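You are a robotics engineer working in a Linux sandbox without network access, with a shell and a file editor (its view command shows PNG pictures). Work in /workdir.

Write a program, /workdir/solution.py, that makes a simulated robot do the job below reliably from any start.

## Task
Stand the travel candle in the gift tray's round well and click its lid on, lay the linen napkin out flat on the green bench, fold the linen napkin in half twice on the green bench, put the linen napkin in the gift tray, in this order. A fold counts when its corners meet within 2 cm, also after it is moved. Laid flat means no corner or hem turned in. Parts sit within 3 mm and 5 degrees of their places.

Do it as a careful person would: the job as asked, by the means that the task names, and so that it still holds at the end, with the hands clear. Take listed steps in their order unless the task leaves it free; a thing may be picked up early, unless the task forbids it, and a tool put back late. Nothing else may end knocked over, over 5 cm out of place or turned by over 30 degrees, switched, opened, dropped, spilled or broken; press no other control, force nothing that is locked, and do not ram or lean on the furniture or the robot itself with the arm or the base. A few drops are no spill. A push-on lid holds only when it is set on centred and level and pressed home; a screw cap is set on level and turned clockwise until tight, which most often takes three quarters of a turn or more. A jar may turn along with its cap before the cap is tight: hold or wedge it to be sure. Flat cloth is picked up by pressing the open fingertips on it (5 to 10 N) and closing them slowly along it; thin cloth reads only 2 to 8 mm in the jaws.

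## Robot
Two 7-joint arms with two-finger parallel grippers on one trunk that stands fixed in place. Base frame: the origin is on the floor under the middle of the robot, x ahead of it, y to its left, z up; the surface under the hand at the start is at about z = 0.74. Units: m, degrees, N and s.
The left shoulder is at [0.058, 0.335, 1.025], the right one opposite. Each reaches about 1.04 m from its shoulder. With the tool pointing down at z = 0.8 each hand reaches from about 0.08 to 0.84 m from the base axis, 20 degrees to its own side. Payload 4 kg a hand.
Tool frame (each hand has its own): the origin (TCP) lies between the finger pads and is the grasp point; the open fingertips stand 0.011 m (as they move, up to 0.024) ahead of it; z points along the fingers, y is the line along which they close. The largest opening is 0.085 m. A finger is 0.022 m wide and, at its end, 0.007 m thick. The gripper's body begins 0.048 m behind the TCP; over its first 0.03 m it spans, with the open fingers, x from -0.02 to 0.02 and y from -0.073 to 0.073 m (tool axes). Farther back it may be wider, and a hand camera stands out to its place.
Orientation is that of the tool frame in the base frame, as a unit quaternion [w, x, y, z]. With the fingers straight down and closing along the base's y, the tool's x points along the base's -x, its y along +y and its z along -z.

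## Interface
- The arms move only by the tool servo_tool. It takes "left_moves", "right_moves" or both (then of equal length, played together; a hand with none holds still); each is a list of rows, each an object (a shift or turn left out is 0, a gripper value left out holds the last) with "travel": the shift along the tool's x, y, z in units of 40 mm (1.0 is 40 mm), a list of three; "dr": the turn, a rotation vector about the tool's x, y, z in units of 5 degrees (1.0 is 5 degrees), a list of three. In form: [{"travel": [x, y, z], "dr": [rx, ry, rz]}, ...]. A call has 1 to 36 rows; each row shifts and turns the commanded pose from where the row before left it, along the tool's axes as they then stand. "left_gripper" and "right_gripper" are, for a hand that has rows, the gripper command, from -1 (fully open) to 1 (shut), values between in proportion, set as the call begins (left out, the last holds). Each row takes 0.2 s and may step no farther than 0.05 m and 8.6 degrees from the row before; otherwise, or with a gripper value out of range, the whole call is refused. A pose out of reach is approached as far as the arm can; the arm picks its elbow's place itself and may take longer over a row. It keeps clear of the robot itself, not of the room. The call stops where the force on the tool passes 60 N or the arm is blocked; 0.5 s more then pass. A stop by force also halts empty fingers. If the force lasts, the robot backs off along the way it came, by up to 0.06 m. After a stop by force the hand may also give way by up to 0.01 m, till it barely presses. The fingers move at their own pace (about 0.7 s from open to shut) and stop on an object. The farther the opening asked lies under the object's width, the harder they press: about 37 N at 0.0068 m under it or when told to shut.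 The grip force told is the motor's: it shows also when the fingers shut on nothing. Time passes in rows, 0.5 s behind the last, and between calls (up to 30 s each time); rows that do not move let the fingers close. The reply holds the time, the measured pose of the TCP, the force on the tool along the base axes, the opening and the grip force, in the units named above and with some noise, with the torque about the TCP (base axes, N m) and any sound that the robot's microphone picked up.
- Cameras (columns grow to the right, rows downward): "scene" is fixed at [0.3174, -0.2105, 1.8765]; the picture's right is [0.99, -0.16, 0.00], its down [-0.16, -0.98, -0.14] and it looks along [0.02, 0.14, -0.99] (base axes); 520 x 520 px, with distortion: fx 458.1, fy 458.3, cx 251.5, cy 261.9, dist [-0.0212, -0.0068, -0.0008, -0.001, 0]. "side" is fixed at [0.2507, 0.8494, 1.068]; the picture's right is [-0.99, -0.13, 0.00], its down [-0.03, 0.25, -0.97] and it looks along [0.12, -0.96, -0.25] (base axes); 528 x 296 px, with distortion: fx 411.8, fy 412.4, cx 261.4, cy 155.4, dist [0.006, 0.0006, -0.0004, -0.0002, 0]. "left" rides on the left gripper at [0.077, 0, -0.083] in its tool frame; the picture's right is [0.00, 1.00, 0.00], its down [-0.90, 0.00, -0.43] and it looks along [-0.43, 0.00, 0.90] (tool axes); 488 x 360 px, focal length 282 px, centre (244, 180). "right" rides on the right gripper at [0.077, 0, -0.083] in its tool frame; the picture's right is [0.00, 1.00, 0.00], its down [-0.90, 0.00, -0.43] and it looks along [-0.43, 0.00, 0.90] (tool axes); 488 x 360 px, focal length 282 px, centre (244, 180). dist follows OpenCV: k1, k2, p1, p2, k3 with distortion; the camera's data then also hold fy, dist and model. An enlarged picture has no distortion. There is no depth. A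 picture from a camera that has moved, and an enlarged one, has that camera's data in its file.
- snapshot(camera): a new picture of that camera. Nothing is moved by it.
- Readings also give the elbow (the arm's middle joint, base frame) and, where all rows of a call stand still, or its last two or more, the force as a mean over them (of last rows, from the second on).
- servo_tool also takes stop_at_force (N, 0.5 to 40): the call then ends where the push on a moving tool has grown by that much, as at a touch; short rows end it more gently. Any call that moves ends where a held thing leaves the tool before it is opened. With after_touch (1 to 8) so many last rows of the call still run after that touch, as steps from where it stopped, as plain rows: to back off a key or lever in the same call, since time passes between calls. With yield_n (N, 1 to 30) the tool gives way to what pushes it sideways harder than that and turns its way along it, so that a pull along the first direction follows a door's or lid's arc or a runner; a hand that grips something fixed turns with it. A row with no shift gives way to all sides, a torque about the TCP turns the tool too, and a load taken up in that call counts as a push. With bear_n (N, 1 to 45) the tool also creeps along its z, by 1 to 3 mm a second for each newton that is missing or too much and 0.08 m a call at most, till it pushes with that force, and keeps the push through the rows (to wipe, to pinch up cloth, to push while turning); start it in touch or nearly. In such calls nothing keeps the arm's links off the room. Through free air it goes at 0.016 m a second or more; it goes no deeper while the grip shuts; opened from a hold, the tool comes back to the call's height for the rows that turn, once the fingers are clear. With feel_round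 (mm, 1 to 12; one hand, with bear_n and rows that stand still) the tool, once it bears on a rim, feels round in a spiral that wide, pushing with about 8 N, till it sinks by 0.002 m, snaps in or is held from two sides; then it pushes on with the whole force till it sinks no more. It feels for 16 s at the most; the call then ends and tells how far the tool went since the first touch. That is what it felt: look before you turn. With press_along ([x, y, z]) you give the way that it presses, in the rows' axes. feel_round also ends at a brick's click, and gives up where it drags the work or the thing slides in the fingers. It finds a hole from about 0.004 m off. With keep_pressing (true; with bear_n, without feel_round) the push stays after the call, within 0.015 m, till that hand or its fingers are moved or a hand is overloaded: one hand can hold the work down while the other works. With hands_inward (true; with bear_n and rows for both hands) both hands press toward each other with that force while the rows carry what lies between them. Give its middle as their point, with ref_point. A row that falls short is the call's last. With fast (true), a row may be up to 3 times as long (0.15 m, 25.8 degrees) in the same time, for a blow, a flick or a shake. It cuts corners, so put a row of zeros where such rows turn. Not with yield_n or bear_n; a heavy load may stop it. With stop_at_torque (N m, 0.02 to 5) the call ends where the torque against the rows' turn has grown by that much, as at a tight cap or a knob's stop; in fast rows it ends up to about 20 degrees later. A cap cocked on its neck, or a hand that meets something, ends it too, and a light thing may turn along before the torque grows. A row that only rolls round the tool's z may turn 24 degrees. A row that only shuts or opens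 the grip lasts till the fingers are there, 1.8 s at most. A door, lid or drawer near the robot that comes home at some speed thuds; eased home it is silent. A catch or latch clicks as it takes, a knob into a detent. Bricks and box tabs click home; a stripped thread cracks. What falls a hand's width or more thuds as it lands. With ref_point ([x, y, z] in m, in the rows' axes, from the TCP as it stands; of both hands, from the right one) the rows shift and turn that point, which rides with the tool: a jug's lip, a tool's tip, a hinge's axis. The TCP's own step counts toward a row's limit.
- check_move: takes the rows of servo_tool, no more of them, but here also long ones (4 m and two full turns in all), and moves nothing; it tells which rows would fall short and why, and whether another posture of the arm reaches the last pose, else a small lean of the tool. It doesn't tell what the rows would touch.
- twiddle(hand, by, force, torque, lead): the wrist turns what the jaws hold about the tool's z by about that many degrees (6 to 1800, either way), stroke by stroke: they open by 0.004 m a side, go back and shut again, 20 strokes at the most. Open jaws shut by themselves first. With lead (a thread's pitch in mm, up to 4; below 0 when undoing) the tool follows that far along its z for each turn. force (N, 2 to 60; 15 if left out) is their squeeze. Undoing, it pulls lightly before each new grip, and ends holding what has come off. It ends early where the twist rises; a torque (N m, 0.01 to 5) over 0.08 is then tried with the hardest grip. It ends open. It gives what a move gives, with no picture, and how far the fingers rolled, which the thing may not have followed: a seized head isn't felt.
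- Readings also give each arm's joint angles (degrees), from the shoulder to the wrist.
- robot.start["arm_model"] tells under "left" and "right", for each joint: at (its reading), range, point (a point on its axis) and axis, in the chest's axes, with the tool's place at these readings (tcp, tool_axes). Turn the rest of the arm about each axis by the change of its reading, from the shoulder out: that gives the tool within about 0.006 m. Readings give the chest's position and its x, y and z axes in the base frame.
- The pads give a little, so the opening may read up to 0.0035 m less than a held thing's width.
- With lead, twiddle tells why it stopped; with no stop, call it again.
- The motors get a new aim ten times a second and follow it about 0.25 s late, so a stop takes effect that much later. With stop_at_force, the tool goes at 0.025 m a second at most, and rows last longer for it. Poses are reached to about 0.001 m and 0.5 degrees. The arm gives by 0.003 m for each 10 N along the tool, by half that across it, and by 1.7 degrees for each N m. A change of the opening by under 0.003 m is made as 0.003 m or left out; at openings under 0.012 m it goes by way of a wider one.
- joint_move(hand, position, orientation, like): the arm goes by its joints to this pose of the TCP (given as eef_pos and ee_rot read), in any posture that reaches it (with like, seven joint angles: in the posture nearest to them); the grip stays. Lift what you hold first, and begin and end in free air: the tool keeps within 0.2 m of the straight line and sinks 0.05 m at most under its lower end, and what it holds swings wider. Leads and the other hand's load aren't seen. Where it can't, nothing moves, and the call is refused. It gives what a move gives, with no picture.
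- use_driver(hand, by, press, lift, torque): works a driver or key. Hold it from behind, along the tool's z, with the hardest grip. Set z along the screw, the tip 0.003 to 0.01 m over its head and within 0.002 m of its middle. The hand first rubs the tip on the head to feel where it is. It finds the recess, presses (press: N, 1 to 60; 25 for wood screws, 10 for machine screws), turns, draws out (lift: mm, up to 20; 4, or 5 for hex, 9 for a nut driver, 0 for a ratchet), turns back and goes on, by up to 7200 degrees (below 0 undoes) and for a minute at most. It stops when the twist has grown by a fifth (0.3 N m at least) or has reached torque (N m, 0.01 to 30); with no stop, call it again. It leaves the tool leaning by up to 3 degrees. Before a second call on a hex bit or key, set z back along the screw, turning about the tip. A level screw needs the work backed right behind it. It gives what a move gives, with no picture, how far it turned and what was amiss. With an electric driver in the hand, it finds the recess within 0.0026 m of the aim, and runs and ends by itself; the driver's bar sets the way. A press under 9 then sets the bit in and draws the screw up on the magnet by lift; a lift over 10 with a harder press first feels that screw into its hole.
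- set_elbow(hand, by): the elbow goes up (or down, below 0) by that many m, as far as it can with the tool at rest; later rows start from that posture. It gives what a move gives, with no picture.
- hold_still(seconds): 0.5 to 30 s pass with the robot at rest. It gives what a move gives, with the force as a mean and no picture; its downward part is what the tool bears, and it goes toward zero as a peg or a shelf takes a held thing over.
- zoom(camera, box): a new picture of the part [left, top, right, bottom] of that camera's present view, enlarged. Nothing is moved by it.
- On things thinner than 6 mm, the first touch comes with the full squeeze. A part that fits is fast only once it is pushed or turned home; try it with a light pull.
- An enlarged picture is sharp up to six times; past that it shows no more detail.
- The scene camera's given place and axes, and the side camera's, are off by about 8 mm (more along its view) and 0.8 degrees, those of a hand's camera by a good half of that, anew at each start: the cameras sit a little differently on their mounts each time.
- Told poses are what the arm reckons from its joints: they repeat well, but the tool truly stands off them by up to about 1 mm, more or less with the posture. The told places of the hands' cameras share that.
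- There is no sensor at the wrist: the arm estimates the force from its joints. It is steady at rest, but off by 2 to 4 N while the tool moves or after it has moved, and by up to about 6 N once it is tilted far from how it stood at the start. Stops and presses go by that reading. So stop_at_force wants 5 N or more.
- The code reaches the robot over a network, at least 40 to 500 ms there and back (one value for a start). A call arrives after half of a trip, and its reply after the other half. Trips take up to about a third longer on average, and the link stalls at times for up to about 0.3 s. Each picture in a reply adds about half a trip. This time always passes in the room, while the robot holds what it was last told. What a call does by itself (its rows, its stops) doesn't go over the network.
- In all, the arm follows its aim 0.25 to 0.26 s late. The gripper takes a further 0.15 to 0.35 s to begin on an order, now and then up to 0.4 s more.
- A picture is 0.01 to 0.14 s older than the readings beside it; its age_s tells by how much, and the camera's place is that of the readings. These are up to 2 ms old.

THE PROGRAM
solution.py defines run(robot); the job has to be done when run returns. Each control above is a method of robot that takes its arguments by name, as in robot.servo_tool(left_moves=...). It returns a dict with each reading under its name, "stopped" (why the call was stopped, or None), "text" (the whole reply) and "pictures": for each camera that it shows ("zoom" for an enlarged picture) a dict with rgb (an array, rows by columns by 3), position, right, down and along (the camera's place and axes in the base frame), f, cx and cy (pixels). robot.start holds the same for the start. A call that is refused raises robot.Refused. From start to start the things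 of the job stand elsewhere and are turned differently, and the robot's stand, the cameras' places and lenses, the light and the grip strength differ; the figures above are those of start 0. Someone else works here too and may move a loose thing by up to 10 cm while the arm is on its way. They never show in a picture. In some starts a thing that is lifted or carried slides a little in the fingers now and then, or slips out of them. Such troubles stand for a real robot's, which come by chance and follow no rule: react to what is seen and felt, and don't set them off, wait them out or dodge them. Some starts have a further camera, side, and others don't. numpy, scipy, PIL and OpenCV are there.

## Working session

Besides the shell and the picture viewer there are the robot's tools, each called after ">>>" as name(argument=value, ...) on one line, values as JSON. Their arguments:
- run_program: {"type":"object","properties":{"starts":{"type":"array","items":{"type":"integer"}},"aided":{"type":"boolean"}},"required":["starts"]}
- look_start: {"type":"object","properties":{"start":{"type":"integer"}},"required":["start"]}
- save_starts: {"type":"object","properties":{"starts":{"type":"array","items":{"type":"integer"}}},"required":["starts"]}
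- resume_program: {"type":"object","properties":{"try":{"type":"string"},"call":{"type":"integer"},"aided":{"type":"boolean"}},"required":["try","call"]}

Start 0 reads:
time_s: 0.0
left_eef_pos: [0.4956, 0.2211, 0.9902]
left_ee_rot: [-0.001, 0.001, 1.0, 0.0]
left_wrist_force: [0.0, 0.0, 0.0]
left_moment: [0.0, 0.0, 0.0]
left_width: 0.0853
left_grasp_force: 0.1
left_joint angles: [-18.5, 30.6, -51.3, 88.4, 24.5, 73.0, 143.9]
left_elbow: [0.256, 0.404, 1.39]
right_eef_pos: [0.4405, -0.1307, 1.091]
right_ee_rot: [0.002, 0.001, 1.0, 0.001]
right_wrist_force: [0.0, 0.0, 0.0]
right_moment: [0.0, 0.0, 0.0]
right_width: 0.0853
right_grasp_force: 0.1
right_joint angles: [5.6, 18.7, -31.6, 78.5, 9.8, 85.3, 143.3]
right_elbow: [0.1921, -0.3239, 1.4241]
chest position: [0.0001, -0.0001, 1.0248]
chest axes: [[1.0, 0.0, 0.0], [0.0, 1.0, 0.0], [0.0, 0.0, 1.0]]
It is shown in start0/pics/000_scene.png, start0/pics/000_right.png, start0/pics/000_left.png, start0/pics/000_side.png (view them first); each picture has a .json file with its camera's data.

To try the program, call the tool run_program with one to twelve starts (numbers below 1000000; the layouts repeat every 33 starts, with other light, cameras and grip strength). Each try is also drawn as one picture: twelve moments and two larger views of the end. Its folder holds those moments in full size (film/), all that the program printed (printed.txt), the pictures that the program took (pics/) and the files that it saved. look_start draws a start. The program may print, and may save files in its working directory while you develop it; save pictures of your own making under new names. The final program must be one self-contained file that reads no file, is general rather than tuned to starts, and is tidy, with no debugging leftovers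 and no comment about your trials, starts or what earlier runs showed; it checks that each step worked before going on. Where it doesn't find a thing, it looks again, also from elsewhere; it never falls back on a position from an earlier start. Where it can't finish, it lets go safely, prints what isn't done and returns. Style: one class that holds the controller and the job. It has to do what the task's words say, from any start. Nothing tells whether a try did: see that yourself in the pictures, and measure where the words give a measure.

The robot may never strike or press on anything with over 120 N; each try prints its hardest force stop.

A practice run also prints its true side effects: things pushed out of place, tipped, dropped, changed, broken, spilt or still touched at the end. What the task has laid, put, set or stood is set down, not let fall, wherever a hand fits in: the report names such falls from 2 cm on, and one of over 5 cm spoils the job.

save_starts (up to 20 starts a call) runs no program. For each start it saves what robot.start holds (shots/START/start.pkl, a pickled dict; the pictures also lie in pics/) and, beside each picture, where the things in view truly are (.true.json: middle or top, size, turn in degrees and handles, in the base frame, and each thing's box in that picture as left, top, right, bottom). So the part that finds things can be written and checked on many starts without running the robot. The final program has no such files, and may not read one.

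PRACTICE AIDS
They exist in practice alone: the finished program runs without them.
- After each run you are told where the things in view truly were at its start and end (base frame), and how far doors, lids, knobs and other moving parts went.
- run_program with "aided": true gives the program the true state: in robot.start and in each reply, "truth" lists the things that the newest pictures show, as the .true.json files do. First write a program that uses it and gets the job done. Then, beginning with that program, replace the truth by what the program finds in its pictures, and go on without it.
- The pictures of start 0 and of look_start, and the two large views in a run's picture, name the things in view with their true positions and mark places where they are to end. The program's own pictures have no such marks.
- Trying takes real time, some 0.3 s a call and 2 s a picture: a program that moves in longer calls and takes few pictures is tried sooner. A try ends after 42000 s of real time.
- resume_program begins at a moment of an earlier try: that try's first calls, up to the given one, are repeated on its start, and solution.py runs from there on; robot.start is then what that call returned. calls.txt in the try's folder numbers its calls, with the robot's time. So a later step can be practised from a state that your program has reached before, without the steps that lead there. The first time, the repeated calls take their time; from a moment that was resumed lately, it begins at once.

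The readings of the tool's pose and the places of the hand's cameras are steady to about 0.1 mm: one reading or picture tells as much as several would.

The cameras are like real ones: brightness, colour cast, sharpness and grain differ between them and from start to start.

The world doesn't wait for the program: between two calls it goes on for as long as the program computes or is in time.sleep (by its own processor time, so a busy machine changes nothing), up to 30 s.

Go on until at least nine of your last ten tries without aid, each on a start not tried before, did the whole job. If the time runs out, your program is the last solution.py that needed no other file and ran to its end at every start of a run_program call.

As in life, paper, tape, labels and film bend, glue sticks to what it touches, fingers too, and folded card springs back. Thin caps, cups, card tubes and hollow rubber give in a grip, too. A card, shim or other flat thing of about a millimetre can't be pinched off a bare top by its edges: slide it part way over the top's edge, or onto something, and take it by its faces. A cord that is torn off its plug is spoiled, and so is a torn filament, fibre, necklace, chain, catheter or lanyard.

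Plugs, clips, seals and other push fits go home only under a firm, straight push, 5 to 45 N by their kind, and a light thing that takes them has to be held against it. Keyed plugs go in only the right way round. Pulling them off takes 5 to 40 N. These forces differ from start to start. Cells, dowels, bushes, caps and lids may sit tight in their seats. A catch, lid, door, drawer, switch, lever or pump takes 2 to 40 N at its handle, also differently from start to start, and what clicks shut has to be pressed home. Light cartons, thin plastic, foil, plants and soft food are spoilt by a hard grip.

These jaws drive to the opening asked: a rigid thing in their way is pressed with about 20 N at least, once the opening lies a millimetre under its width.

```bash
cd /workdir; ls -laR . | head -60; for f in start0/pics/*.json; do echo $f; cat $f; echo; done; nproc; free -g; python3 -c "import numpy, scipy, cv2, PIL, sys; print(sys.version, numpy.__version__, scipy.__version__, cv2.__version__, PIL.__version__)"
```

```text
.:
total 16
drwxr-xr-x  4 agent agent 4096 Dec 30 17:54 .
drwxr-xr-x 22 root  root  4096 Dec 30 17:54 ..
drwxr-xr-x  2 agent agent 4096 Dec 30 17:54 pics
drwxr-xr-x  3 agent agent 4096 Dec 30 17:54 start0

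./pics:
total 8
drwxr-xr-x 2 agent agent 4096 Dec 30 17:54 .
drwxr-xr-x 4 agent agent 4096 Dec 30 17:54 ..

./start0:
total 12
drwxr-xr-x 3 agent agent 4096 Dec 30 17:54 .
drwxr-xr-x 4 agent agent 4096 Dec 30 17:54 ..
drwxr-xr-x 2 agent agent 4096 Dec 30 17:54 pics

./start0/pics:
total 940
drwxr-xr-x 2 agent agent   4096 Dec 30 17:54 .
drwxr-xr-x 3 agent agent   4096 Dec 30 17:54 ..
-rw-r--r-- 1 agent agent    194 Jan  1  1970 000_left.json
-rw-r--r-- 1 agent agent 183310 Jan  1  1970 000_left.png
-rw-r--r-- 1 agent agent    197 Jan  1  1970 000_right.json
-rw-r--r-- 1 agent agent 219347 Jan  1  1970 000_right.png
-rw-r--r-- 1 agent agent    274 Jan  1  1970 000_scene.json
-rw-r--r-- 1 agent agent 332321 Jan  1  1970 000_scene.png
-rw-r--r-- 1 agent agent    274 Jan  1  1970 000_side.json
-rw-r--r-- 1 agent agent 195072 Jan  1  1970 000_side.png
start0/pics/000_left.json
{"position": [0.4185, 0.2212, 1.0726], "right": [0.0015, 1.0, -0.0004], "down": [0.903, -0.0012, 0.4295], "along": [0.4295, -0.001, -0.903], "f": 282.1, "cx": 244.0, "cy": 180.0, "age_s": 0.019}
start0/pics/000_right.json
{"position": [0.3627, -0.1313, 1.1742], "right": [0.0021, 1.0, 0.0004], "down": [0.9012, -0.0021, 0.4333], "along": [0.4333, -0.0005, -0.9012], "f": 282.1, "cx": 244.0, "cy": 180.0, "age_s": 0.032}
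start0/pics/000_scene.json
{"position": [0.3174, -0.2105, 1.8765], "right": [0.9871, -0.16, 0.0], "down": [-0.1584, -0.977, -0.1427], "along": [0.0228, 0.1409, -0.9898], "f": 458.1, "cx": 251.5, "cy": 261.9, "fy": 458.3, "dist": [-0.0212, -0.0068, -0.0008, -0.001, 0], "model": "radial", "age_s": 0.1}
start0/pics/000_side.json
{"position": [0.2507, 0.8494, 1.068], "right": [-0.992, -0.1263, 0.0], "down": [-0.0312, 0.2452, -0.969], "along": [0.1224, -0.9612, -0.2472], "f": 411.8, "cx": 261.4, "cy": 155.4, "fy": 412.4, "dist": [0.006, 0.0006, -0.0004, -0.0002, 0], "model": "radial", "age_s": 0.113}
2
               total        used        free      shared  buff/cache   available
Mem:               3           0           3           0           0           3
Swap:              0           0           0
3.13.15 (main, Aug  5 2026, 12:25:43) [GCC 15.3.0] 2.3.5 1.16.1 4.12.0 12.3.0
```

View /workdir/start0/pics/000_scene.png

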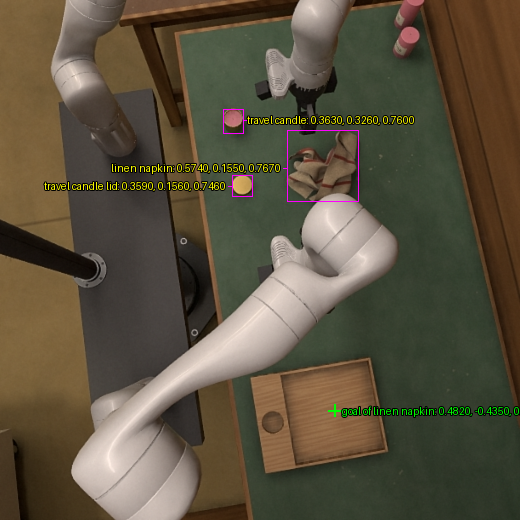

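View /workdir/start0/pics/000_right.png

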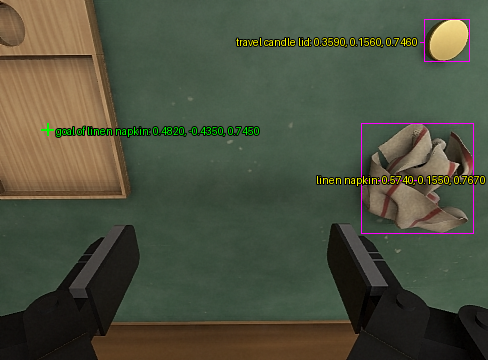

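View /workdir/start0/pics/000_left.png

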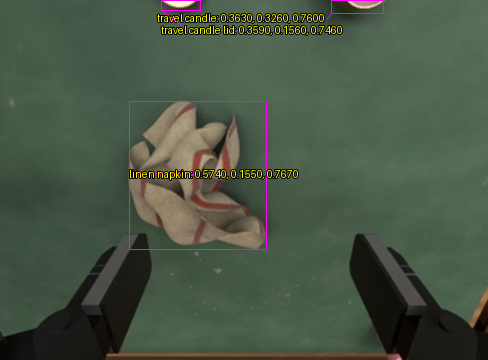

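View /workdir/start0/pics/000_side.png

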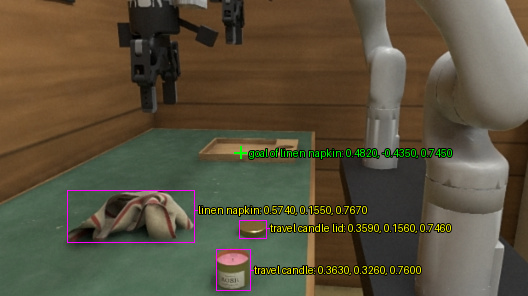

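>>> save_starts(starts=[0,1,2,3,4,5,6,7,8,9,10,11,12,13,14,15,16,17,18,19])

```text
shots/0: start.pkl, pics/000_scene.true.json, pics/000_right.true.json, pics/000_left.true.json, pics/000_side.true.json
shots/1: start.pkl, pics/000_scene.true.json, pics/000_right.true.json, pics/000_left.true.json, pics/000_side.true.json
shots/2: start.pkl, pics/000_scene.true.json, pics/000_right.true.json, pics/000_left.true.json, pics/000_side.true.json
shots/3: start.pkl, pics/000_scene.true.json, pics/000_right.true.json, pics/000_left.true.json, pics/000_side.true.json
shots/4: start.pkl, pics/000_scene.true.json, pics/000_right.true.json, pics/000_left.true.json, pics/000_side.true.json
shots/5: start.pkl, pics/000_scene.true.json, pics/000_right.true.json, pics/000_left.true.json, pics/000_side.true.json
shots/6: start.pkl, pics/000_scene.true.json, pics/000_right.true.json, pics/000_left.true.json, pics/000_side.true.json
shots/7: start.pkl, pics/000_scene.true.json, pics/000_right.true.json, pics/000_left.true.json, pics/000_side.true.json
shots/8: start.pkl, pics/000_scene.true.json, pics/000_right.true.json, pics/000_left.true.json, pics/000_side.true.json
shots/9: start.pkl, pics/000_scene.true.json, pics/000_right.true.json, pics/000_left.true.json, pics/000_side.true.json
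shots/10: start.pkl, pics/000_scene.true.json, pics/000_right.true.json, pics/000_left.true.json, pics/000_side.true.json
shots/11: start.pkl, pics/000_scene.true.json, pics/000_right.true.json, pics/000_left.true.json, pics/000_side.true.json
shots/12: start.pkl, pics/000_scene.true.json, pics/000_right.true.json, pics/000_left.true.json, pics/000_side.true.json
shots/13: start.pkl, pics/000_scene.true.json, pics/000_right.true.json, pics/000_left.true.json, pics/000_side.true.json
shots/14: start.pkl, pics/000_scene.true.json, pics/000_right.true.json, pics/000_left.true.json, pics/000_side.true.json
shots/15: start.pkl, pics/000_scene.true.json, pics/000_right.true.json, pics/000_left.true.json, pics/000_side.true.json
shots/16: start.pkl, pics/000_scene.true.json, pics/000_right.true.json, pics/000_left.true.json, pics/000_side.true.json
shots/17: start.pkl, pics/000_scene.true.json, pics/000_right.true.json, pics/000_left.true.json, pics/000_side.true.json
shots/18: start.pkl, pics/000_scene.true.json, pics/000_right.true.json, pics/000_left.true.json, pics/000_side.true.json
shots/19: start.pkl, pics/000_scene.true.json, pics/000_right.true.json, pics/000_left.true.json, pics/000_side.true.json
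```

>>> save_starts(starts=[20,21,22,23,24,25,26,27,28,29,30,31,32,33,34,35,36,37,38,39])

```text
shots/20: start.pkl, pics/000_scene.true.json, pics/000_right.true.json, pics/000_left.true.json, pics/000_side.true.json
shots/21: start.pkl, pics/000_scene.true.json, pics/000_right.true.json, pics/000_left.true.json, pics/000_side.true.json
shots/22: start.pkl, pics/000_scene.true.json, pics/000_right.true.json, pics/000_left.true.json, pics/000_side.true.json
shots/23: start.pkl, pics/000_scene.true.json, pics/000_right.true.json, pics/000_left.true.json, pics/000_side.true.json
shots/24: start.pkl, pics/000_scene.true.json, pics/000_right.true.json, pics/000_left.true.json, pics/000_side.true.json
shots/25: start.pkl, pics/000_scene.true.json, pics/000_right.true.json, pics/000_left.true.json, pics/000_side.true.json
shots/26: start.pkl, pics/000_scene.true.json, pics/000_right.true.json, pics/000_left.true.json, pics/000_side.true.json
shots/27: start.pkl, pics/000_scene.true.json, pics/000_right.true.json, pics/000_left.true.json, pics/000_side.true.json
shots/28: start.pkl, pics/000_scene.true.json, pics/000_right.true.json, pics/000_left.true.json, pics/000_side.true.json
shots/29: start.pkl, pics/000_scene.true.json, pics/000_right.true.json, pics/000_left.true.json, pics/000_side.true.json
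shots/30: start.pkl, pics/000_scene.true.json, pics/000_right.true.json, pics/000_left.true.json, pics/000_side.true.json
shots/31: start.pkl, pics/000_scene.true.json, pics/000_right.true.json, pics/000_left.true.json, pics/000_side.true.json
shots/32: start.pkl, pics/000_scene.true.json, pics/000_right.true.json, pics/000_left.true.json, pics/000_side.true.json
shots/33: start.pkl, pics/000_scene.true.json, pics/000_right.true.json, pics/000_left.true.json, pics/000_side.true.json
shots/34: start.pkl, pics/000_scene.true.json, pics/000_right.true.json, pics/000_left.true.json, pics/000_side.true.json
shots/35: start.pkl, pics/000_scene.true.json, pics/000_right.true.json, pics/000_left.true.json, pics/000_side.true.json
shots/36: start.pkl, pics/000_scene.true.json, pics/000_right.true.json, pics/000_left.true.json, pics/000_side.true.json
shots/37: start.pkl, pics/000_scene.true.json, pics/000_right.true.json, pics/000_left.true.json, pics/000_side.true.json
shots/38: start.pkl, pics/000_scene.true.json, pics/000_right.true.json, pics/000_left.true.json, pics/000_side.true.json
shots/39: start.pkl, pics/000_scene.true.json, pics/000_right.true.json, pics/000_left.true.json, pics/000_side.true.json
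```

```bash
cd /workdir; ls shots/0 shots/0/pics; cat shots/0/pics/000_scene.true.json; echo; python3 -c "
import pickle
d=pickle.load(open('shots/0/start.pkl','rb'))
for k,v in d.items():
    if k=='pictures':
        for c,p in v.items(): print(c,{a:(b if a!='rgb' else b.shape) for a,b in p.items()})
    else: print(k,repr(v))
"; pip list 2>/dev/null; which gcc g++ cc clang
```

```text
shots/0:
pics
start.pkl

shots/0/pics:
000_left.json
000_left.png
000_left.true.json
000_right.json
000_right.png
000_right.true.json
000_scene.json
000_scene.png
000_scene.true.json
000_side.json
000_side.png
000_side.true.json
{"time_s": 0.0, "things": [{"name": "travel candle", "centre": [0.363, 0.326, 0.76], "size": [0.049, 0.049, 0.04], "yaw": 180.0, "tilt": 0, "foot_top_z": [0.74, 0.78], "box": [223, 109, 243, 133]}, {"name": "travel candle lid", "centre": [0.359, 0.156, 0.746], "size": [0.054, 0.054, 0.012], "yaw": 144.0, "tilt": 0, "foot_top_z": [0.74, 0.752], "box": [232, 175, 252, 196]}, {"name": "linen napkin", "centre": [0.574, 0.155, 0.767], "corners": [[0.483, 0.133, 0.741], [0.624, 0.09, 0.76], [0.678, 0.235, 0.754], [0.489, 0.206, 0.744]], "top_z": 0.818, "own_corners": [[0.489, 0.206, 0.744], [0.516, 0.095, 0.741], [0.524, 0.097, 0.741], [0.669, 0.235, 0.741]], "lies_open": 0.2, "box": [287, 130, 358, 201]}, {"name": "green bench", "top": [0.594, -0.1, 0.74], "size": [1.42, 0.68], "yaw": -90.0}, {"name": "gift tray", "top": [0.482, -0.435, 0.745], "size": [0.21, 0.216], "yaw": -90.0}]}
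stopped None
text 'time_s: 0.0\nleft_eef_pos: [0.4956, 0.2211, 0.9902]\nleft_ee_rot: [-0.001, 0.001, 1.0, 0.0]\nleft_wrist_force: [0.0, 0.0, 0.0]\nleft_moment: [0.0, 0.0, 0.0]\nleft_width: 0.0853\nleft_grasp_force: 0.1\nleft_joint angles: [-18.5, 30.6, -51.3, 88.4, 24.5, 73.0, 143.9]\nleft_elbow: [0.256, 0.404, 1.39]\nright_eef_pos: [0.4405, -0.1307, 1.091]\nright_ee_rot: [0.002, 0.001, 1.0, 0.001]\nright_wrist_force: [0.0, 0.0, 0.0]\nright_moment: [0.0, 0.0, 0.0]\nright_width: 0.0853\nright_grasp_force: 0.1\nright_joint angles: [5.6, 18.7, -31.6, 78.5, 9.8, 85.3, 143.3]\nright_elbow: [0.1921, -0.3239, 1.4241]\nchest position: [0.0001, -0.0001, 1.0248]\nchest axes: [[1.0, 0.0, 0.0], [0.0, 1.0, 0.0], [0.0, 0.0, 1.0]]'
time_s 0.0
left_eef_pos [0.4956, 0.2211, 0.9902]
left_ee_rot [-0.001, 0.001, 1.0, 0.0]
left_wrist_force [0.0, 0.0, 0.0]
left_moment [0.0, 0.0, 0.0]
left_width 0.0853
left_grasp_force 0.1
left_joint angles [-18.5, 30.6, -51.3, 88.4, 24.5, 73.0, 143.9]
left_elbow [0.256, 0.404, 1.39]
right_eef_pos [0.4405, -0.1307, 1.091]
right_ee_rot [0.002, 0.001, 1.0, 0.001]
right_wrist_force [0.0, 0.0, 0.0]
right_moment [0.0, 0.0, 0.0]
right_width 0.0853
right_grasp_force 0.1
right_joint angles [5.6, 18.7, -31.6, 78.5, 9.8, 85.3, 143.3]
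right_elbow [0.1921, -0.3239, 1.4241]
chest position [0.0001, -0.0001, 1.0248]
chest axes [[1.0, 0.0, 0.0], [0.0, 1.0, 0.0], [0.0, 0.0, 1.0]]
scene {'position': array([ 0.3174, -0.2105,  1.8765]), 'right': array([ 0.9871, -0.16  ,  0.    ]), 'down': array([-0.1584, -0.977 , -0.1427]), 'along': array([ 0.0228,  0.1409, -0.9898]), 'f': 458.1, 'cx': 251.5, 'cy': 261.9, 'fy': 458.3, 'dist': array([-0.0212, -0.0068, -0.0008, -0.001 ,  0.    ]), 'model': 'radial', 'age_s': 0.1, 'rgb': (520, 520, 3)}
right {'position': array([ 0.3627, -0.1313,  1.1742]), 'right': array([2.1e-03, 1.0e+00, 4.0e-04]), 'down': array([ 0.9012, -0.0021,  0.4333]), 'along': array([ 4.333e-01, -5.000e-04, -9.012e-01]), 'f': 282.1, 'cx': 244.0, 'cy': 180.0, 'age_s': 0.032, 'rgb': (360, 488, 3)}
left {'position': array([0.4185, 0.2212, 1.0726]), 'right': array([ 1.5e-03,  1.0e+00, -4.0e-04]), 'down': array([ 0.903 , -0.0012,  0.4295]), 'along': array([ 0.4295, -0.001 , -0.903 ]), 'f': 282.1, 'cx': 244.0, 'cy': 180.0, 'age_s': 0.019, 'rgb': (360, 488, 3)}
side {'position': array([0.2507, 0.8494, 1.068 ]), 'right': array([-0.992 , -0.1263,  0.    ]), 'down': array([-0.0312,  0.2452, -0.969 ]), 'along': array([ 0.1224, -0.9612, -0.2472]), 'f': 411.8, 'cx': 261.4, 'cy': 155.4, 'fy': 412.4, 'dist': array([ 0.006 ,  0.0006, -0.0004, -0.0002,  0.    ]), 'model': 'radial', 'age_s': 0.113, 'rgb': (296, 528, 3)}
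arm_model {'left': {'at': [-18.49, 30.57, -51.25, 88.41, 24.49, 72.97, 143.89], 'range': [[-175.0, 175.0], [-126.0, 126.0], [-175.0, 175.0], [2.0, 145.0], [-175.0, 175.0], [-117.0, 117.0], [-175.0, 175.0]], 'point': [[0.06, 0.33, -0.1284], [0.0583, 0.3351, 0.0], [0.1578, 0.3751, 0.1811], [0.2564, 0.4039, 0.3648], [0.4144, 0.2811, 0.306], [0.4961, 0.2213, 0.2748], [0.4957, 0.2212, 0.1074]], 'axis': [[0.0, 0.0, -1.0], [-0.3171, 0.9484, 0.0], [0.4824, 0.1613, 0.861], [0.4384, 0.8065, -0.3967], [0.7715, -0.5641, -0.2943], [0.5901, 0.8073, -0.0006], [-0.0015, 0.0004, -1.0]], 'slides': [False, False, False, False, False, False, False], 'tcp': [0.4955, 0.2212, -0.0347], 'tool_axes': [[-1.0, 0.001, 0.0015], [0.001, 1.0, 0.0004], [-0.0015, 0.0004, -1.0]]}, 'right': {'at': [5.56, 18.72, -31.64, 78.53, 9.77, 85.26, 143.3], 'range': [[-175.0, 175.0], [-126.0, 126.0], [-175.0, 175.0], [2.0, 145.0], [-175.0, 175.0], [-117.0, 117.0], [-175.0, 175.0]], 'point': [[0.06, -0.33, -0.1284], [0.0605, -0.3354, 0.0], [0.1284, -0.3352, 0.1992], [0.1919, -0.3235, 0.3996], [0.355, -0.1946, 0.3841], [0.4397, -0.1315, 0.3757], [0.4401, -0.1311, 0.2082]], 'axis': [[0.0, 0.0, 1.0], [-0.0968, 0.9953, 0.0], [-0.3195, -0.0311, -0.9471], [-0.5769, 0.7993, 0.1684], [-0.8003, -0.5943, 0.0794], [-0.5963, 0.8028, -0.0007], [-0.003, -0.0013, 1.0]], 'slides': [False, False, False, False, False, False, False], 'tcp': [0.4405, -0.1309, 0.0662], 'tool_axes': [[-1.0, 0.0017, -0.003], [0.0017, 1.0, 0.0013], [0.003, 0.0013, -1.0]]}}
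which: no gcc in (/usr/local/sbin:/usr/local/bin:/usr/sbin:/usr/bin:/sbin:/bin)
which: no g++ in (/usr/local/sbin:/usr/local/bin:/usr/sbin:/usr/bin:/sbin:/bin)
which: no cc in (/usr/local/sbin:/usr/local/bin:/usr/sbin:/usr/bin:/sbin:/bin)
which: no clang in (/usr/local/sbin:/usr/local/bin:/usr/sbin:/usr/bin:/sbin:/bin)
```

```bash
cd /workdir; ls; python3 -c "
import json,pickle
for s in range(40):
    t=json.load(open(f'shots/{s}/pics/000_scene.true.json'))['things']
    d=pickle.load(open(f'shots/{s}/start.pkl','rb'))
    print(s, 'L',d['left_eef_pos'],'R',d['right_eef_pos'], 'cam',d['pictures']['scene']['position'], d['pictures']['scene']['rgb'].shape, round(d['pictures']['scene']['f']), d['chest position'])
    for o in t:
        print('    ',o['name'],{k:v for k,v in o.items() if k not in('name','box','corners','own_corners')})
" > /tmp/all.txt; head -120 /tmp/all.txt
```

```text
pics
shots
start0
0 L [0.4956, 0.2211, 0.9902] R [0.4405, -0.1307, 1.091] cam [ 0.3174 -0.2105  1.8765] (520, 520, 3) 458 [0.0001, -0.0001, 1.0248]
     travel candle {'centre': [0.363, 0.326, 0.76], 'size': [0.049, 0.049, 0.04], 'yaw': 180.0, 'tilt': 0, 'foot_top_z': [0.74, 0.78]}
     travel candle lid {'centre': [0.359, 0.156, 0.746], 'size': [0.054, 0.054, 0.012], 'yaw': 144.0, 'tilt': 0, 'foot_top_z': [0.74, 0.752]}
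     linen napkin {'centre': [0.574, 0.155, 0.767], 'top_z': 0.818, 'lies_open': 0.2}
     green bench {'top': [0.594, -0.1, 0.74], 'size': [1.42, 0.68], 'yaw': -90.0}
     gift tray {'top': [0.482, -0.435, 0.745], 'size': [0.21, 0.216], 'yaw': -90.0}
1 L [0.473, 0.2675, 1.0102] R [0.4491, -0.0985, 1.0646] cam [0.7485 0.0023 1.864 ] (520, 520, 3) 460 [0.0, 0.0001, 1.0248]
     travel candle {'centre': [0.522, 0.379, 0.76], 'size': [0.049, 0.049, 0.04], 'yaw': 34.0, 'tilt': 0, 'foot_top_z': [0.74, 0.78]}
     travel candle lid {'centre': [0.527, 0.218, 0.746], 'size': [0.054, 0.054, 0.012], 'yaw': 74.0, 'tilt': 0, 'foot_top_z': [0.74, 0.752]}
     linen napkin {'centre': [0.778, 0.262, 0.762], 'top_z': 0.8, 'lies_open': 0.24}
     green bench {'top': [0.794, 0.0, 0.74], 'size': [1.42, 0.68], 'yaw': -90.0}
     gift tray {'top': [0.682, -0.335, 0.745], 'size': [0.21, 0.216], 'yaw': -90.0}
     gift tray {'centre': [0.649, -0.335, 0.752], 'size': [0.222, 0.294, 0.024], 'yaw': -90.0, 'tilt': 0, 'foot_top_z': [0.74, 0.764]}
2 L [0.4199, 0.1867, 1.0815] R [0.5043, -0.2027, 1.0193] cam [0.1538 0.0478 1.8572] (520, 520, 3) 514 [-0.0001, 0.0001, 1.0249]
     travel candle {'centre': [0.353, 0.21, 0.76], 'size': [0.049, 0.049, 0.04], 'yaw': 171.0, 'tilt': 0, 'foot_top_z': [0.74, 0.78]}
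     travel candle lid {'centre': [0.355, 0.299, 0.746], 'size': [0.054, 0.054, 0.012], 'yaw': 153.0, 'tilt': 0, 'foot_top_z': [0.74, 0.752]}
     linen napkin {'centre': [0.499, 0.081, 0.761], 'top_z': 0.803, 'lies_open': 0.26}
     green bench {'top': [0.544, -0.15, 0.74], 'size': [1.42, 0.68], 'yaw': -90.0}
     gift tray {'top': [0.432, -0.485, 0.745], 'size': [0.21, 0.216], 'yaw': -90.0}
     gift tray {'centre': [0.399, -0.485, 0.752], 'size': [0.222, 0.294, 0.024], 'yaw': -90.0, 'tilt': 0, 'foot_top_z': [0.74, 0.764]}
3 L [0.4597, 0.2896, 1.0759] R [0.4481, -0.1039, 1.0712] cam [ 0.5604 -0.0685  1.8589] (520, 520, 3) 494 [-0.0002, 0.0001, 1.0248]
     travel candle {'centre': [0.489, 0.129, 0.76], 'size': [0.049, 0.049, 0.04], 'yaw': 151.0, 'tilt': 0, 'foot_top_z': [0.74, 0.78]}
     travel candle lid {'centre': [0.388, 0.188, 0.746], 'size': [0.054, 0.054, 0.012], 'yaw': -138.0, 'tilt': 0, 'foot_top_z': [0.74, 0.752]}
     linen napkin {'centre': [0.648, 0.233, 0.764], 'top_z': 0.804, 'lies_open': 0.21}
     green bench {'top': [0.644, -0.05, 0.74], 'size': [1.42, 0.68], 'yaw': -90.0}
     gift tray {'top': [0.532, -0.385, 0.745], 'size': [0.21, 0.216], 'yaw': -90.0}
     gift tray {'centre': [0.499, -0.385, 0.752], 'size': [0.222, 0.294, 0.024], 'yaw': -90.0, 'tilt': 0, 'foot_top_z': [0.74, 0.764]}
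4 L [0.4844, 0.2458, 1.0329] R [0.4415, -0.127, 1.0737] cam [ 0.5765 -0.1855  1.8348] (520, 520, 3) 452 [-0.0001, 0.0001, 1.0248]
     travel candle {'centre': [0.446, 0.29, 0.76], 'size': [0.049, 0.049, 0.04], 'yaw': 139.0, 'tilt': 0, 'foot_top_z': [0.74, 0.78]}
     travel candle lid {'centre': [0.265, 0.137, 0.746], 'size': [0.054, 0.054, 0.012], 'yaw': 127.0, 'tilt': 0, 'foot_top_z': [0.74, 0.752]}
     linen napkin {'centre': [0.51, 0.181, 0.761], 'top_z': 0.805, 'lies_open': 0.27}
     green bench {'top': [0.544, -0.1, 0.74], 'size': [1.42, 0.68], 'yaw': -90.0}
     gift tray {'top': [0.432, -0.435, 0.745], 'size': [0.21, 0.216], 'yaw': -90.0}
5 L [0.4807, 0.2552, 1.0076] R [0.4516, -0.0849, 1.0367] cam [ 0.6935 -0.0789  1.8427] (520, 520, 3) 445 [-0.0001, -0.0001, 1.0248]
     travel candle {'centre': [0.568, 0.113, 0.76], 'size': [0.049, 0.049, 0.04], 'yaw': 24.0, 'tilt': 0, 'foot_top_z': [0.74, 0.78]}
     travel candle lid {'centre': [0.422, 0.201, 0.746], 'size': [0.054, 0.054, 0.012], 'yaw': -15.0, 'tilt': 0, 'foot_top_z': [0.74, 0.752]}
     linen napkin {'centre': [0.697, 0.3, 0.762], 'top_z': 0.805, 'lies_open': 0.23}
     green bench {'top': [0.694, 0.0, 0.74], 'size': [1.42, 0.68], 'yaw': -90.0}
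     gift tray {'top': [0.582, -0.335, 0.745], 'size': [0.21, 0.216], 'yaw': -90.0}
     gift tray {'centre': [0.549, -0.335, 0.752], 'size': [0.222, 0.294, 0.024], 'yaw': -90.0, 'tilt': 0, 'foot_top_z': [0.74, 0.764]}
6 L [0.451, 0.3041, 1.0814] R [0.4331, -0.1549, 1.0675] cam [0.6791 0.1421 1.8623] (520, 520, 3) 555 [-0.0, 0.0001, 1.0249]
     travel candle {'centre': [0.356, 0.125, 0.76], 'size': [0.049, 0.049, 0.04], 'yaw': 0.0, 'tilt': 0, 'foot_top_z': [0.74, 0.78]}
     travel candle lid {'centre': [0.462, 0.41, 0.746], 'size': [0.054, 0.054, 0.012], 'yaw': -117.0, 'tilt': 0, 'foot_top_z': [0.74, 0.752]}
     linen napkin {'centre': [0.587, 0.197, 0.764], 'top_z': 0.823, 'lies_open': 0.19}
     green bench {'top': [0.644, -0.05, 0.74], 'size': [1.42, 0.68], 'yaw': -90.0}
     gift tray {'top': [0.532, -0.385, 0.745], 'size': [0.21, 0.216], 'yaw': -90.0}
     gift tray {'centre': [0.499, -0.385, 0.752], 'size': [0.222, 0.294, 0.024], 'yaw': -90.0, 'tilt': 0, 'foot_top_z': [0.74, 0.764]}
7 L [0.4625, 0.2859, 1.0277] R [0.3729, -0.0445, 1.0685] cam [ 0.8596 -0.0401  1.8105] (520, 520, 3) 471 [-0.0, 0.0002, 1.0248]
     travel candle {'centre': [0.534, 0.303, 0.76], 'size': [0.049, 0.049, 0.04], 'yaw': -44.0, 'tilt': 0, 'foot_top_z': [0.74, 0.78]}
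     travel candle lid {'centre': [0.562, 0.196, 0.746], 'size': [0.054, 0.054, 0.012], 'yaw': 165.0, 'tilt': 0, 'foot_top_z': [0.74, 0.752]}
     linen napkin {'centre': [0.726, 0.33, 0.759], 'top_z': 0.804, 'lies_open': 0.25}
     green bench {'top': [0.744, 0.05, 0.74], 'size': [1.42, 0.68], 'yaw': -90.0}
     gift tray {'top': [0.632, -0.285, 0.745], 'size': [0.21, 0.216], 'yaw': -90.0}
     gift tray {'centre': [0.599, -0.285, 0.752], 'size': [0.222, 0.294, 0.024], 'yaw': -90.0, 'tilt': 0, 'foot_top_z': [0.74, 0.764]}
8 L [0.4665, 0.2784, 1.0518] R [0.4512, -0.0872, 1.0523] cam [ 0.4001 -0.1652  1.8545] (520, 520, 3) 495 [0.0001, -0.0, 1.0248]
     travel candle {'centre': [0.393, 0.324, 0.76], 'size': [0.049, 0.049, 0.04], 'yaw': -44.0, 'tilt': 0, 'foot_top_z': [0.74, 0.78]}
     travel candle lid {'centre': [0.315, 0.14, 0.746], 'size': [0.054, 0.054, 0.012], 'yaw': 135.0, 'tilt': 0, 'foot_top_z': [0.74, 0.752]}
     linen napkin {'centre': [0.575, 0.312, 0.767], 'top_z': 0.82, 'lies_open': 0.19}
     green bench {'top': [0.594, 0.0, 0.74], 'size': [1.42, 0.68], 'yaw': -90.0}
     gift tray {'top': [0.482, -0.335, 0.745], 'size': [0.21, 0.216], 'yaw': -90.0}
     gift tray {'centre': [0.449, -0.335, 0.752], 'size': [0.222, 0.294, 0.024], 'yaw': -90.0, 'tilt': 0, 'foot_top_z': [0.74, 0.764]}
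9 L [0.5365, 0.3156, 1.0167] R [0.45, -0.0954, 1.0803] cam [ 0.1569 -0.2856  2.1722] (520, 520, 3) 635 [-0.0001, -0.0001, 1.0249]
     travel candle {'centre': [0.423, 0.282, 0.76], 'size': [0.049, 0.049, 0.04], 'yaw': 26.0, 'tilt': 0, 'foot_top_z': [0.74, 0.78]}
     travel candle lid {'centre': [0.418, 0.165, 0.746], 'size': [0.054, 0.054, 0.012], 'yaw': -78.0, 'tilt': 0, 'foot_top_z': [0.74, 0.752]}
     linen napkin {'centre': [0.646, 0.195, 0.762], 'top_z': 0.808, 'lies_open': 0.27}
     green bench {'top': [0.644, -0.05, 0.74], 'size': [1.42, 0.68], 'yaw': -90.0}
     gift tray {'top': [0.532, -0.385, 0.745], 'size': [0.21, 0.216], 'yaw': -90.0}
     gift tray {'centre': [0.499, -0.385, 0.752], 'size': [0.222, 0.294, 0.024], 'yaw': -90.0, 'tilt': 0, 'foot_top_z': [0.74, 0.764]}
10 L [0.5208, 0.1523, 1.0187] R [0.456, -0.2956, 1.0561] cam [ 0.8213 -0.424   2.1673] (520, 520, 3) 660 [-0.0001, -0.0001, 1.0249]
     travel candle {'centre': [0.526, 0.217, 0.76], 'size': [0.049, 0.049, 0.04], 'yaw': 51.0, 'tilt': 0, 'foot_top_z': [0.74, 0.78]}
     travel candle lid {'centre': [0.473, -0.074, 0.746], 'size': [0.054, 0.054, 0.012], 'yaw': 43.0, 'tilt': 0, 'foot_top_z': [0.74, 0.752]}
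     linen napkin {'centre': [0.704, 0.079, 0.765], 'top_z': 0.809, 'lies_open': 0.21}
     green bench {'top': [0.694, -0.2, 0.74], 'size': [1.42, 0.68], 'yaw': -90.0}
     gift tray {'top': [0.582, -0.535, 0.745], 'size': [0.21, 0.216], 'yaw': -90.0}
     gift tray {'centre': [0.549, -0.535, 0.752], 'size': [0.222, 0.294, 0.024], 'yaw': -90.0, 'tilt': 0, 'foot_top_z': [0.74, 0.764]}
11 L [0.4353, 0.1467, 1.0609] R [0.4352, -0.1492, 1.0624] cam [ 0.7994 -0.1759  2.1693] (520, 520, 3) 680 [-0.0001, -0.0001, 1.0249]
     travel candle {'centre': [0.407, 0.175, 0.76], 'size': [0.049, 0.049, 0.04], 'yaw': 5.0, 'tilt': 0, 'foot_top_z': [0.74, 0.78]}
     travel candle lid {'centre': [0.37, 0.056, 0.746], 'size': [0.054, 0.054, 0.012], 'yaw': -171.0, 'tilt': 0, 'foot_top_z': [0.74, 0.752]}
     linen napkin {'centre': [0.612, 0.148, 0.76], 'top_z': 0.807, 'lies_open': 0.27}
     green bench {'top': [0.644, -0.1, 0.74], 'size': [1.42, 0.68], 'yaw': -90.0}
     gift tray {'top': [0.532, -0.435, 0.745], 'size': [0.21, 0.216], 'yaw': -90.0}
     gift tray {'centre': [0.499, -0.435, 0.752], 'size': [0.222, 0.294, 0.024], 'yaw': -90.0, 'tilt': 0, 'foot_top_z': [0.74, 0.764]}
12 L [0.5195, 0.3969, 1.069] R [0.4395, -0.1353, 1.0792] cam [ 0.4566 -0.3049  2.2105] (520, 520, 3) 675 [0.0, -0.0, 1.0247]
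     travel candle {'centre': [0.268, 0.21, 0.76], 'size': [0.049, 0.049, 0.04], 'yaw': 13.0, 'tilt': 0, 'foot_top_z': [0.74, 0.78]}
     travel candle lid {'centre': [0.429, 0.365, 0.746], 'size': [0.054, 0.054, 0.012], 'yaw': 50.0, 'tilt': 0, 'foot_top_z': [0.74, 0.752]}
     linen napkin {'centre': [0.504, 0.223, 0.762], 'top_z': 0.804, 'lies_open': 0.21}
     green bench {'top': [0.544, -0.05, 0.74], 'size': [1.42, 0.68], 'yaw': -90.0}
     gift tray {'top': [0.432, -0.385, 0.745], 'size': [0.21, 0.216], 'yaw': -90.0}
     gift tray {'centre': [0.399, -0.385, 0.752], 'size': [0.222, 0.294, 0.024], 'yaw': -90.0, 'tilt': 0, 'foot_top_z': [0.74, 0.764]}
     short pink pillar candle {'centre': [0.802, 0.517, 0.775], 'size': [0.048, 0.048, 0.07], 'yaw': -75.0, 'tilt': 0, 'foot_top_z': [0.74, 0.81]}
13 L [0.5181, 0.1639, 1.0118] R [0.4923, -0.2307, 1.013] cam [ 0.2151 -0.0669  1.8694] (520, 520, 3) 514 [0.0, -0.0002, 1.0248]
     travel candle {'centre': [0.332, -0.015, 0.76], 'size': [0.049, 0.049, 0.04], 'yaw': -84.0, 'tilt': 0, 'foot_top_z': [0.74, 0.78]}
     travel candle lid {'centre': [0.39, 0.228, 0.746], 'size': [0.054, 0.054, 0.012], 'yaw': -68.0, 'tilt': 0, 'foot_top_z': [0.74, 0.752]}
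     linen napkin {'centre': [0.552, 0.179, 0.763], 'top_z': 0.8, 'lies_open': 0.21}
     green bench {'top': [0.594, -0.1, 0.74], 'size': [1.42, 0.68], 'yaw': -90.0}
     gift tray {'top': [0.482, -0.435, 0.745], 'size': [0.21, 0.216], 'yaw': -90.0}
     gift tray {'centre': [0.449, -0.435, 0.752], 'size': [0.222, 0.294, 0.024], 'yaw': -90.0, 'tilt': 0, 'foot_top_z': [0.74, 0.764]}
14 L [0.4962, 0.2198, 0.9899] R [0.4376, -0.1422, 1.081] cam [ 0.6636 -0.2338  1.8417] (520, 520, 3) 454 [-0.0001, -0.0001, 1.0247]
     travel candle {'centre': [0.587, 0.342, 0.76], 'size': [0.049, 0.049, 0.04], 'yaw': 126.0, 'tilt': 0, 'foot_top_z': [0.74, 0.78]}
     travel candle lid {'centre': [0.499, 0.113, 0.746], 'size': [0.054, 0.054, 0.012], 'yaw': 3.0, 'tilt': 0, 'foot_top_z': [0.74, 0.752]}
     linen napkin {'centre': [0.715, 0.258, 0.761], 'top_z': 0.809, 'lies_open': 0.26}
     green bench {'top': [0.744, -0.05, 0.74], 'size': [1.42, 0.68], 'yaw': -90.0}
     gift tray {'top': [0.632, -0.385, 0.745], 'size': [0.21, 0.216], 'yaw': -90.0}
     gift tray {'centre': [0.599, -0.385, 0.752], 'size': [0.222, 0.294, 0.024], 'yaw': -90.0, 'tilt': 0, 'foot_top_z': [0.74, 0.764]}
15 L [0.4464, 0.1105, 1.0886] R [0.4646, -0.2824, 1.0806] cam [ 0.3165 -0.4073  1.8525] (520, 520, 3) 488 [0.0001, -0.0, 1.0248]
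     travel candle {'centre': [0.354, 0.172, 0.76], 'size': [0.049, 0.049, 0.04], 'yaw': -53.0, 'tilt': 0, 'foot_top_z': [0.74, 0.78]}
     travel candle lid {'centre': [0.352, -0.125, 0.746], 'size': [0.054, 0.054, 0.012], 'yaw': 34.0, 'tilt': 0, 'foot_top_z': [0.74, 0.752]}
     linen napkin {'centre': [0.523, 0.15, 0.762], 'top_z': 0.805, 'lies_open': 0.22}
     green bench {'top': [0.594, -0.2, 0.74], 'size': [1.42, 0.68], 'yaw': -90.0}
     gift tray {'top': [0.482, -0.535, 0.745], 'size': [0.21, 0.216], 'yaw': -90.0}
     gift tray {'centre': [0.449, -0.535, 0.752], 'size': [0.222, 0.294, 0.024], 'yaw': -90.0, 'tilt': 0, 'foot_top_z': [0.74, 0.764]}
16 L [0.4232, 0.1806, 1.0947] R [0.5027, -0.2058, 1.0068] cam [0.8563 0.1072 2.151 ] (520, 520, 3) 684 [-0.0001, 0.0, 1.0248]
     travel candle {'centre': [0.622, 0.247, 0.76], 'size': [0.049, 0.049, 0.04], 'yaw': 171.0, 'tilt': 0, 'foot_top_z': [0.74, 0.78]}
     travel candle lid {'centre': [0.495, -0.01, 0.746], 'size': [0.054, 0.054, 0.012], 'yaw': 18.0, 'tilt': 0, 'foot_top_z': [0.74, 0.752]}
     linen napkin {'centre': [0.701, 0.162, 0.763], 'top_z': 0.811, 'lies_open': 0.22}
     green bench {'top': [0.744, -0.15, 0.74], 'size': [1.42, 0.68], 'yaw': -90.0}
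     gift tray {'top': [0.632, -0.485, 0.745], 'size': [0.21, 0.216], 'yaw': -90.0}
     gift tray {'centre': [0.599, -0.485, 0.752], 'size': [0.222, 0.294, 0.024], 'yaw': -90.0, 'tilt': 0, 'foot_top_z': [0.74, 0.764]}
17 L [0.4693, 0.274, 1.0779] R [0.516, -0.1699, 1.0341] cam [0.6239 0.2116 1.8233] (520, 520, 3) 453 [-0.0001, -0.0001, 1.0248]
     travel candle {'centre': [0.614, 0.073, 0.76], 'size': [0.049, 0.049, 0.04], 'yaw': 70.0, 'tilt': 0, 'foot_top_z': [0.74, 0.78]}
```

```bash
cd /workdir; mkdir -p v; python3 -c "
from PIL import Image, ImageDraw
for k in range(4):
    W=Image.new('RGB',(4*440,3*440))
    for i in range(12):
        s=k*12+i
        if s>=40: break
        im=Image.open(f'shots/{s}/pics/000_scene.png').convert('RGB').resize((440,440))
        ImageDraw.Draw(im).text((4,4),str(s),fill=(255,255,0))
        W.paste(im,((i%4)*440,(i//4)*440))
    W.save(f'v/scenes{k}.png')
"
```

```text
(no output)
```

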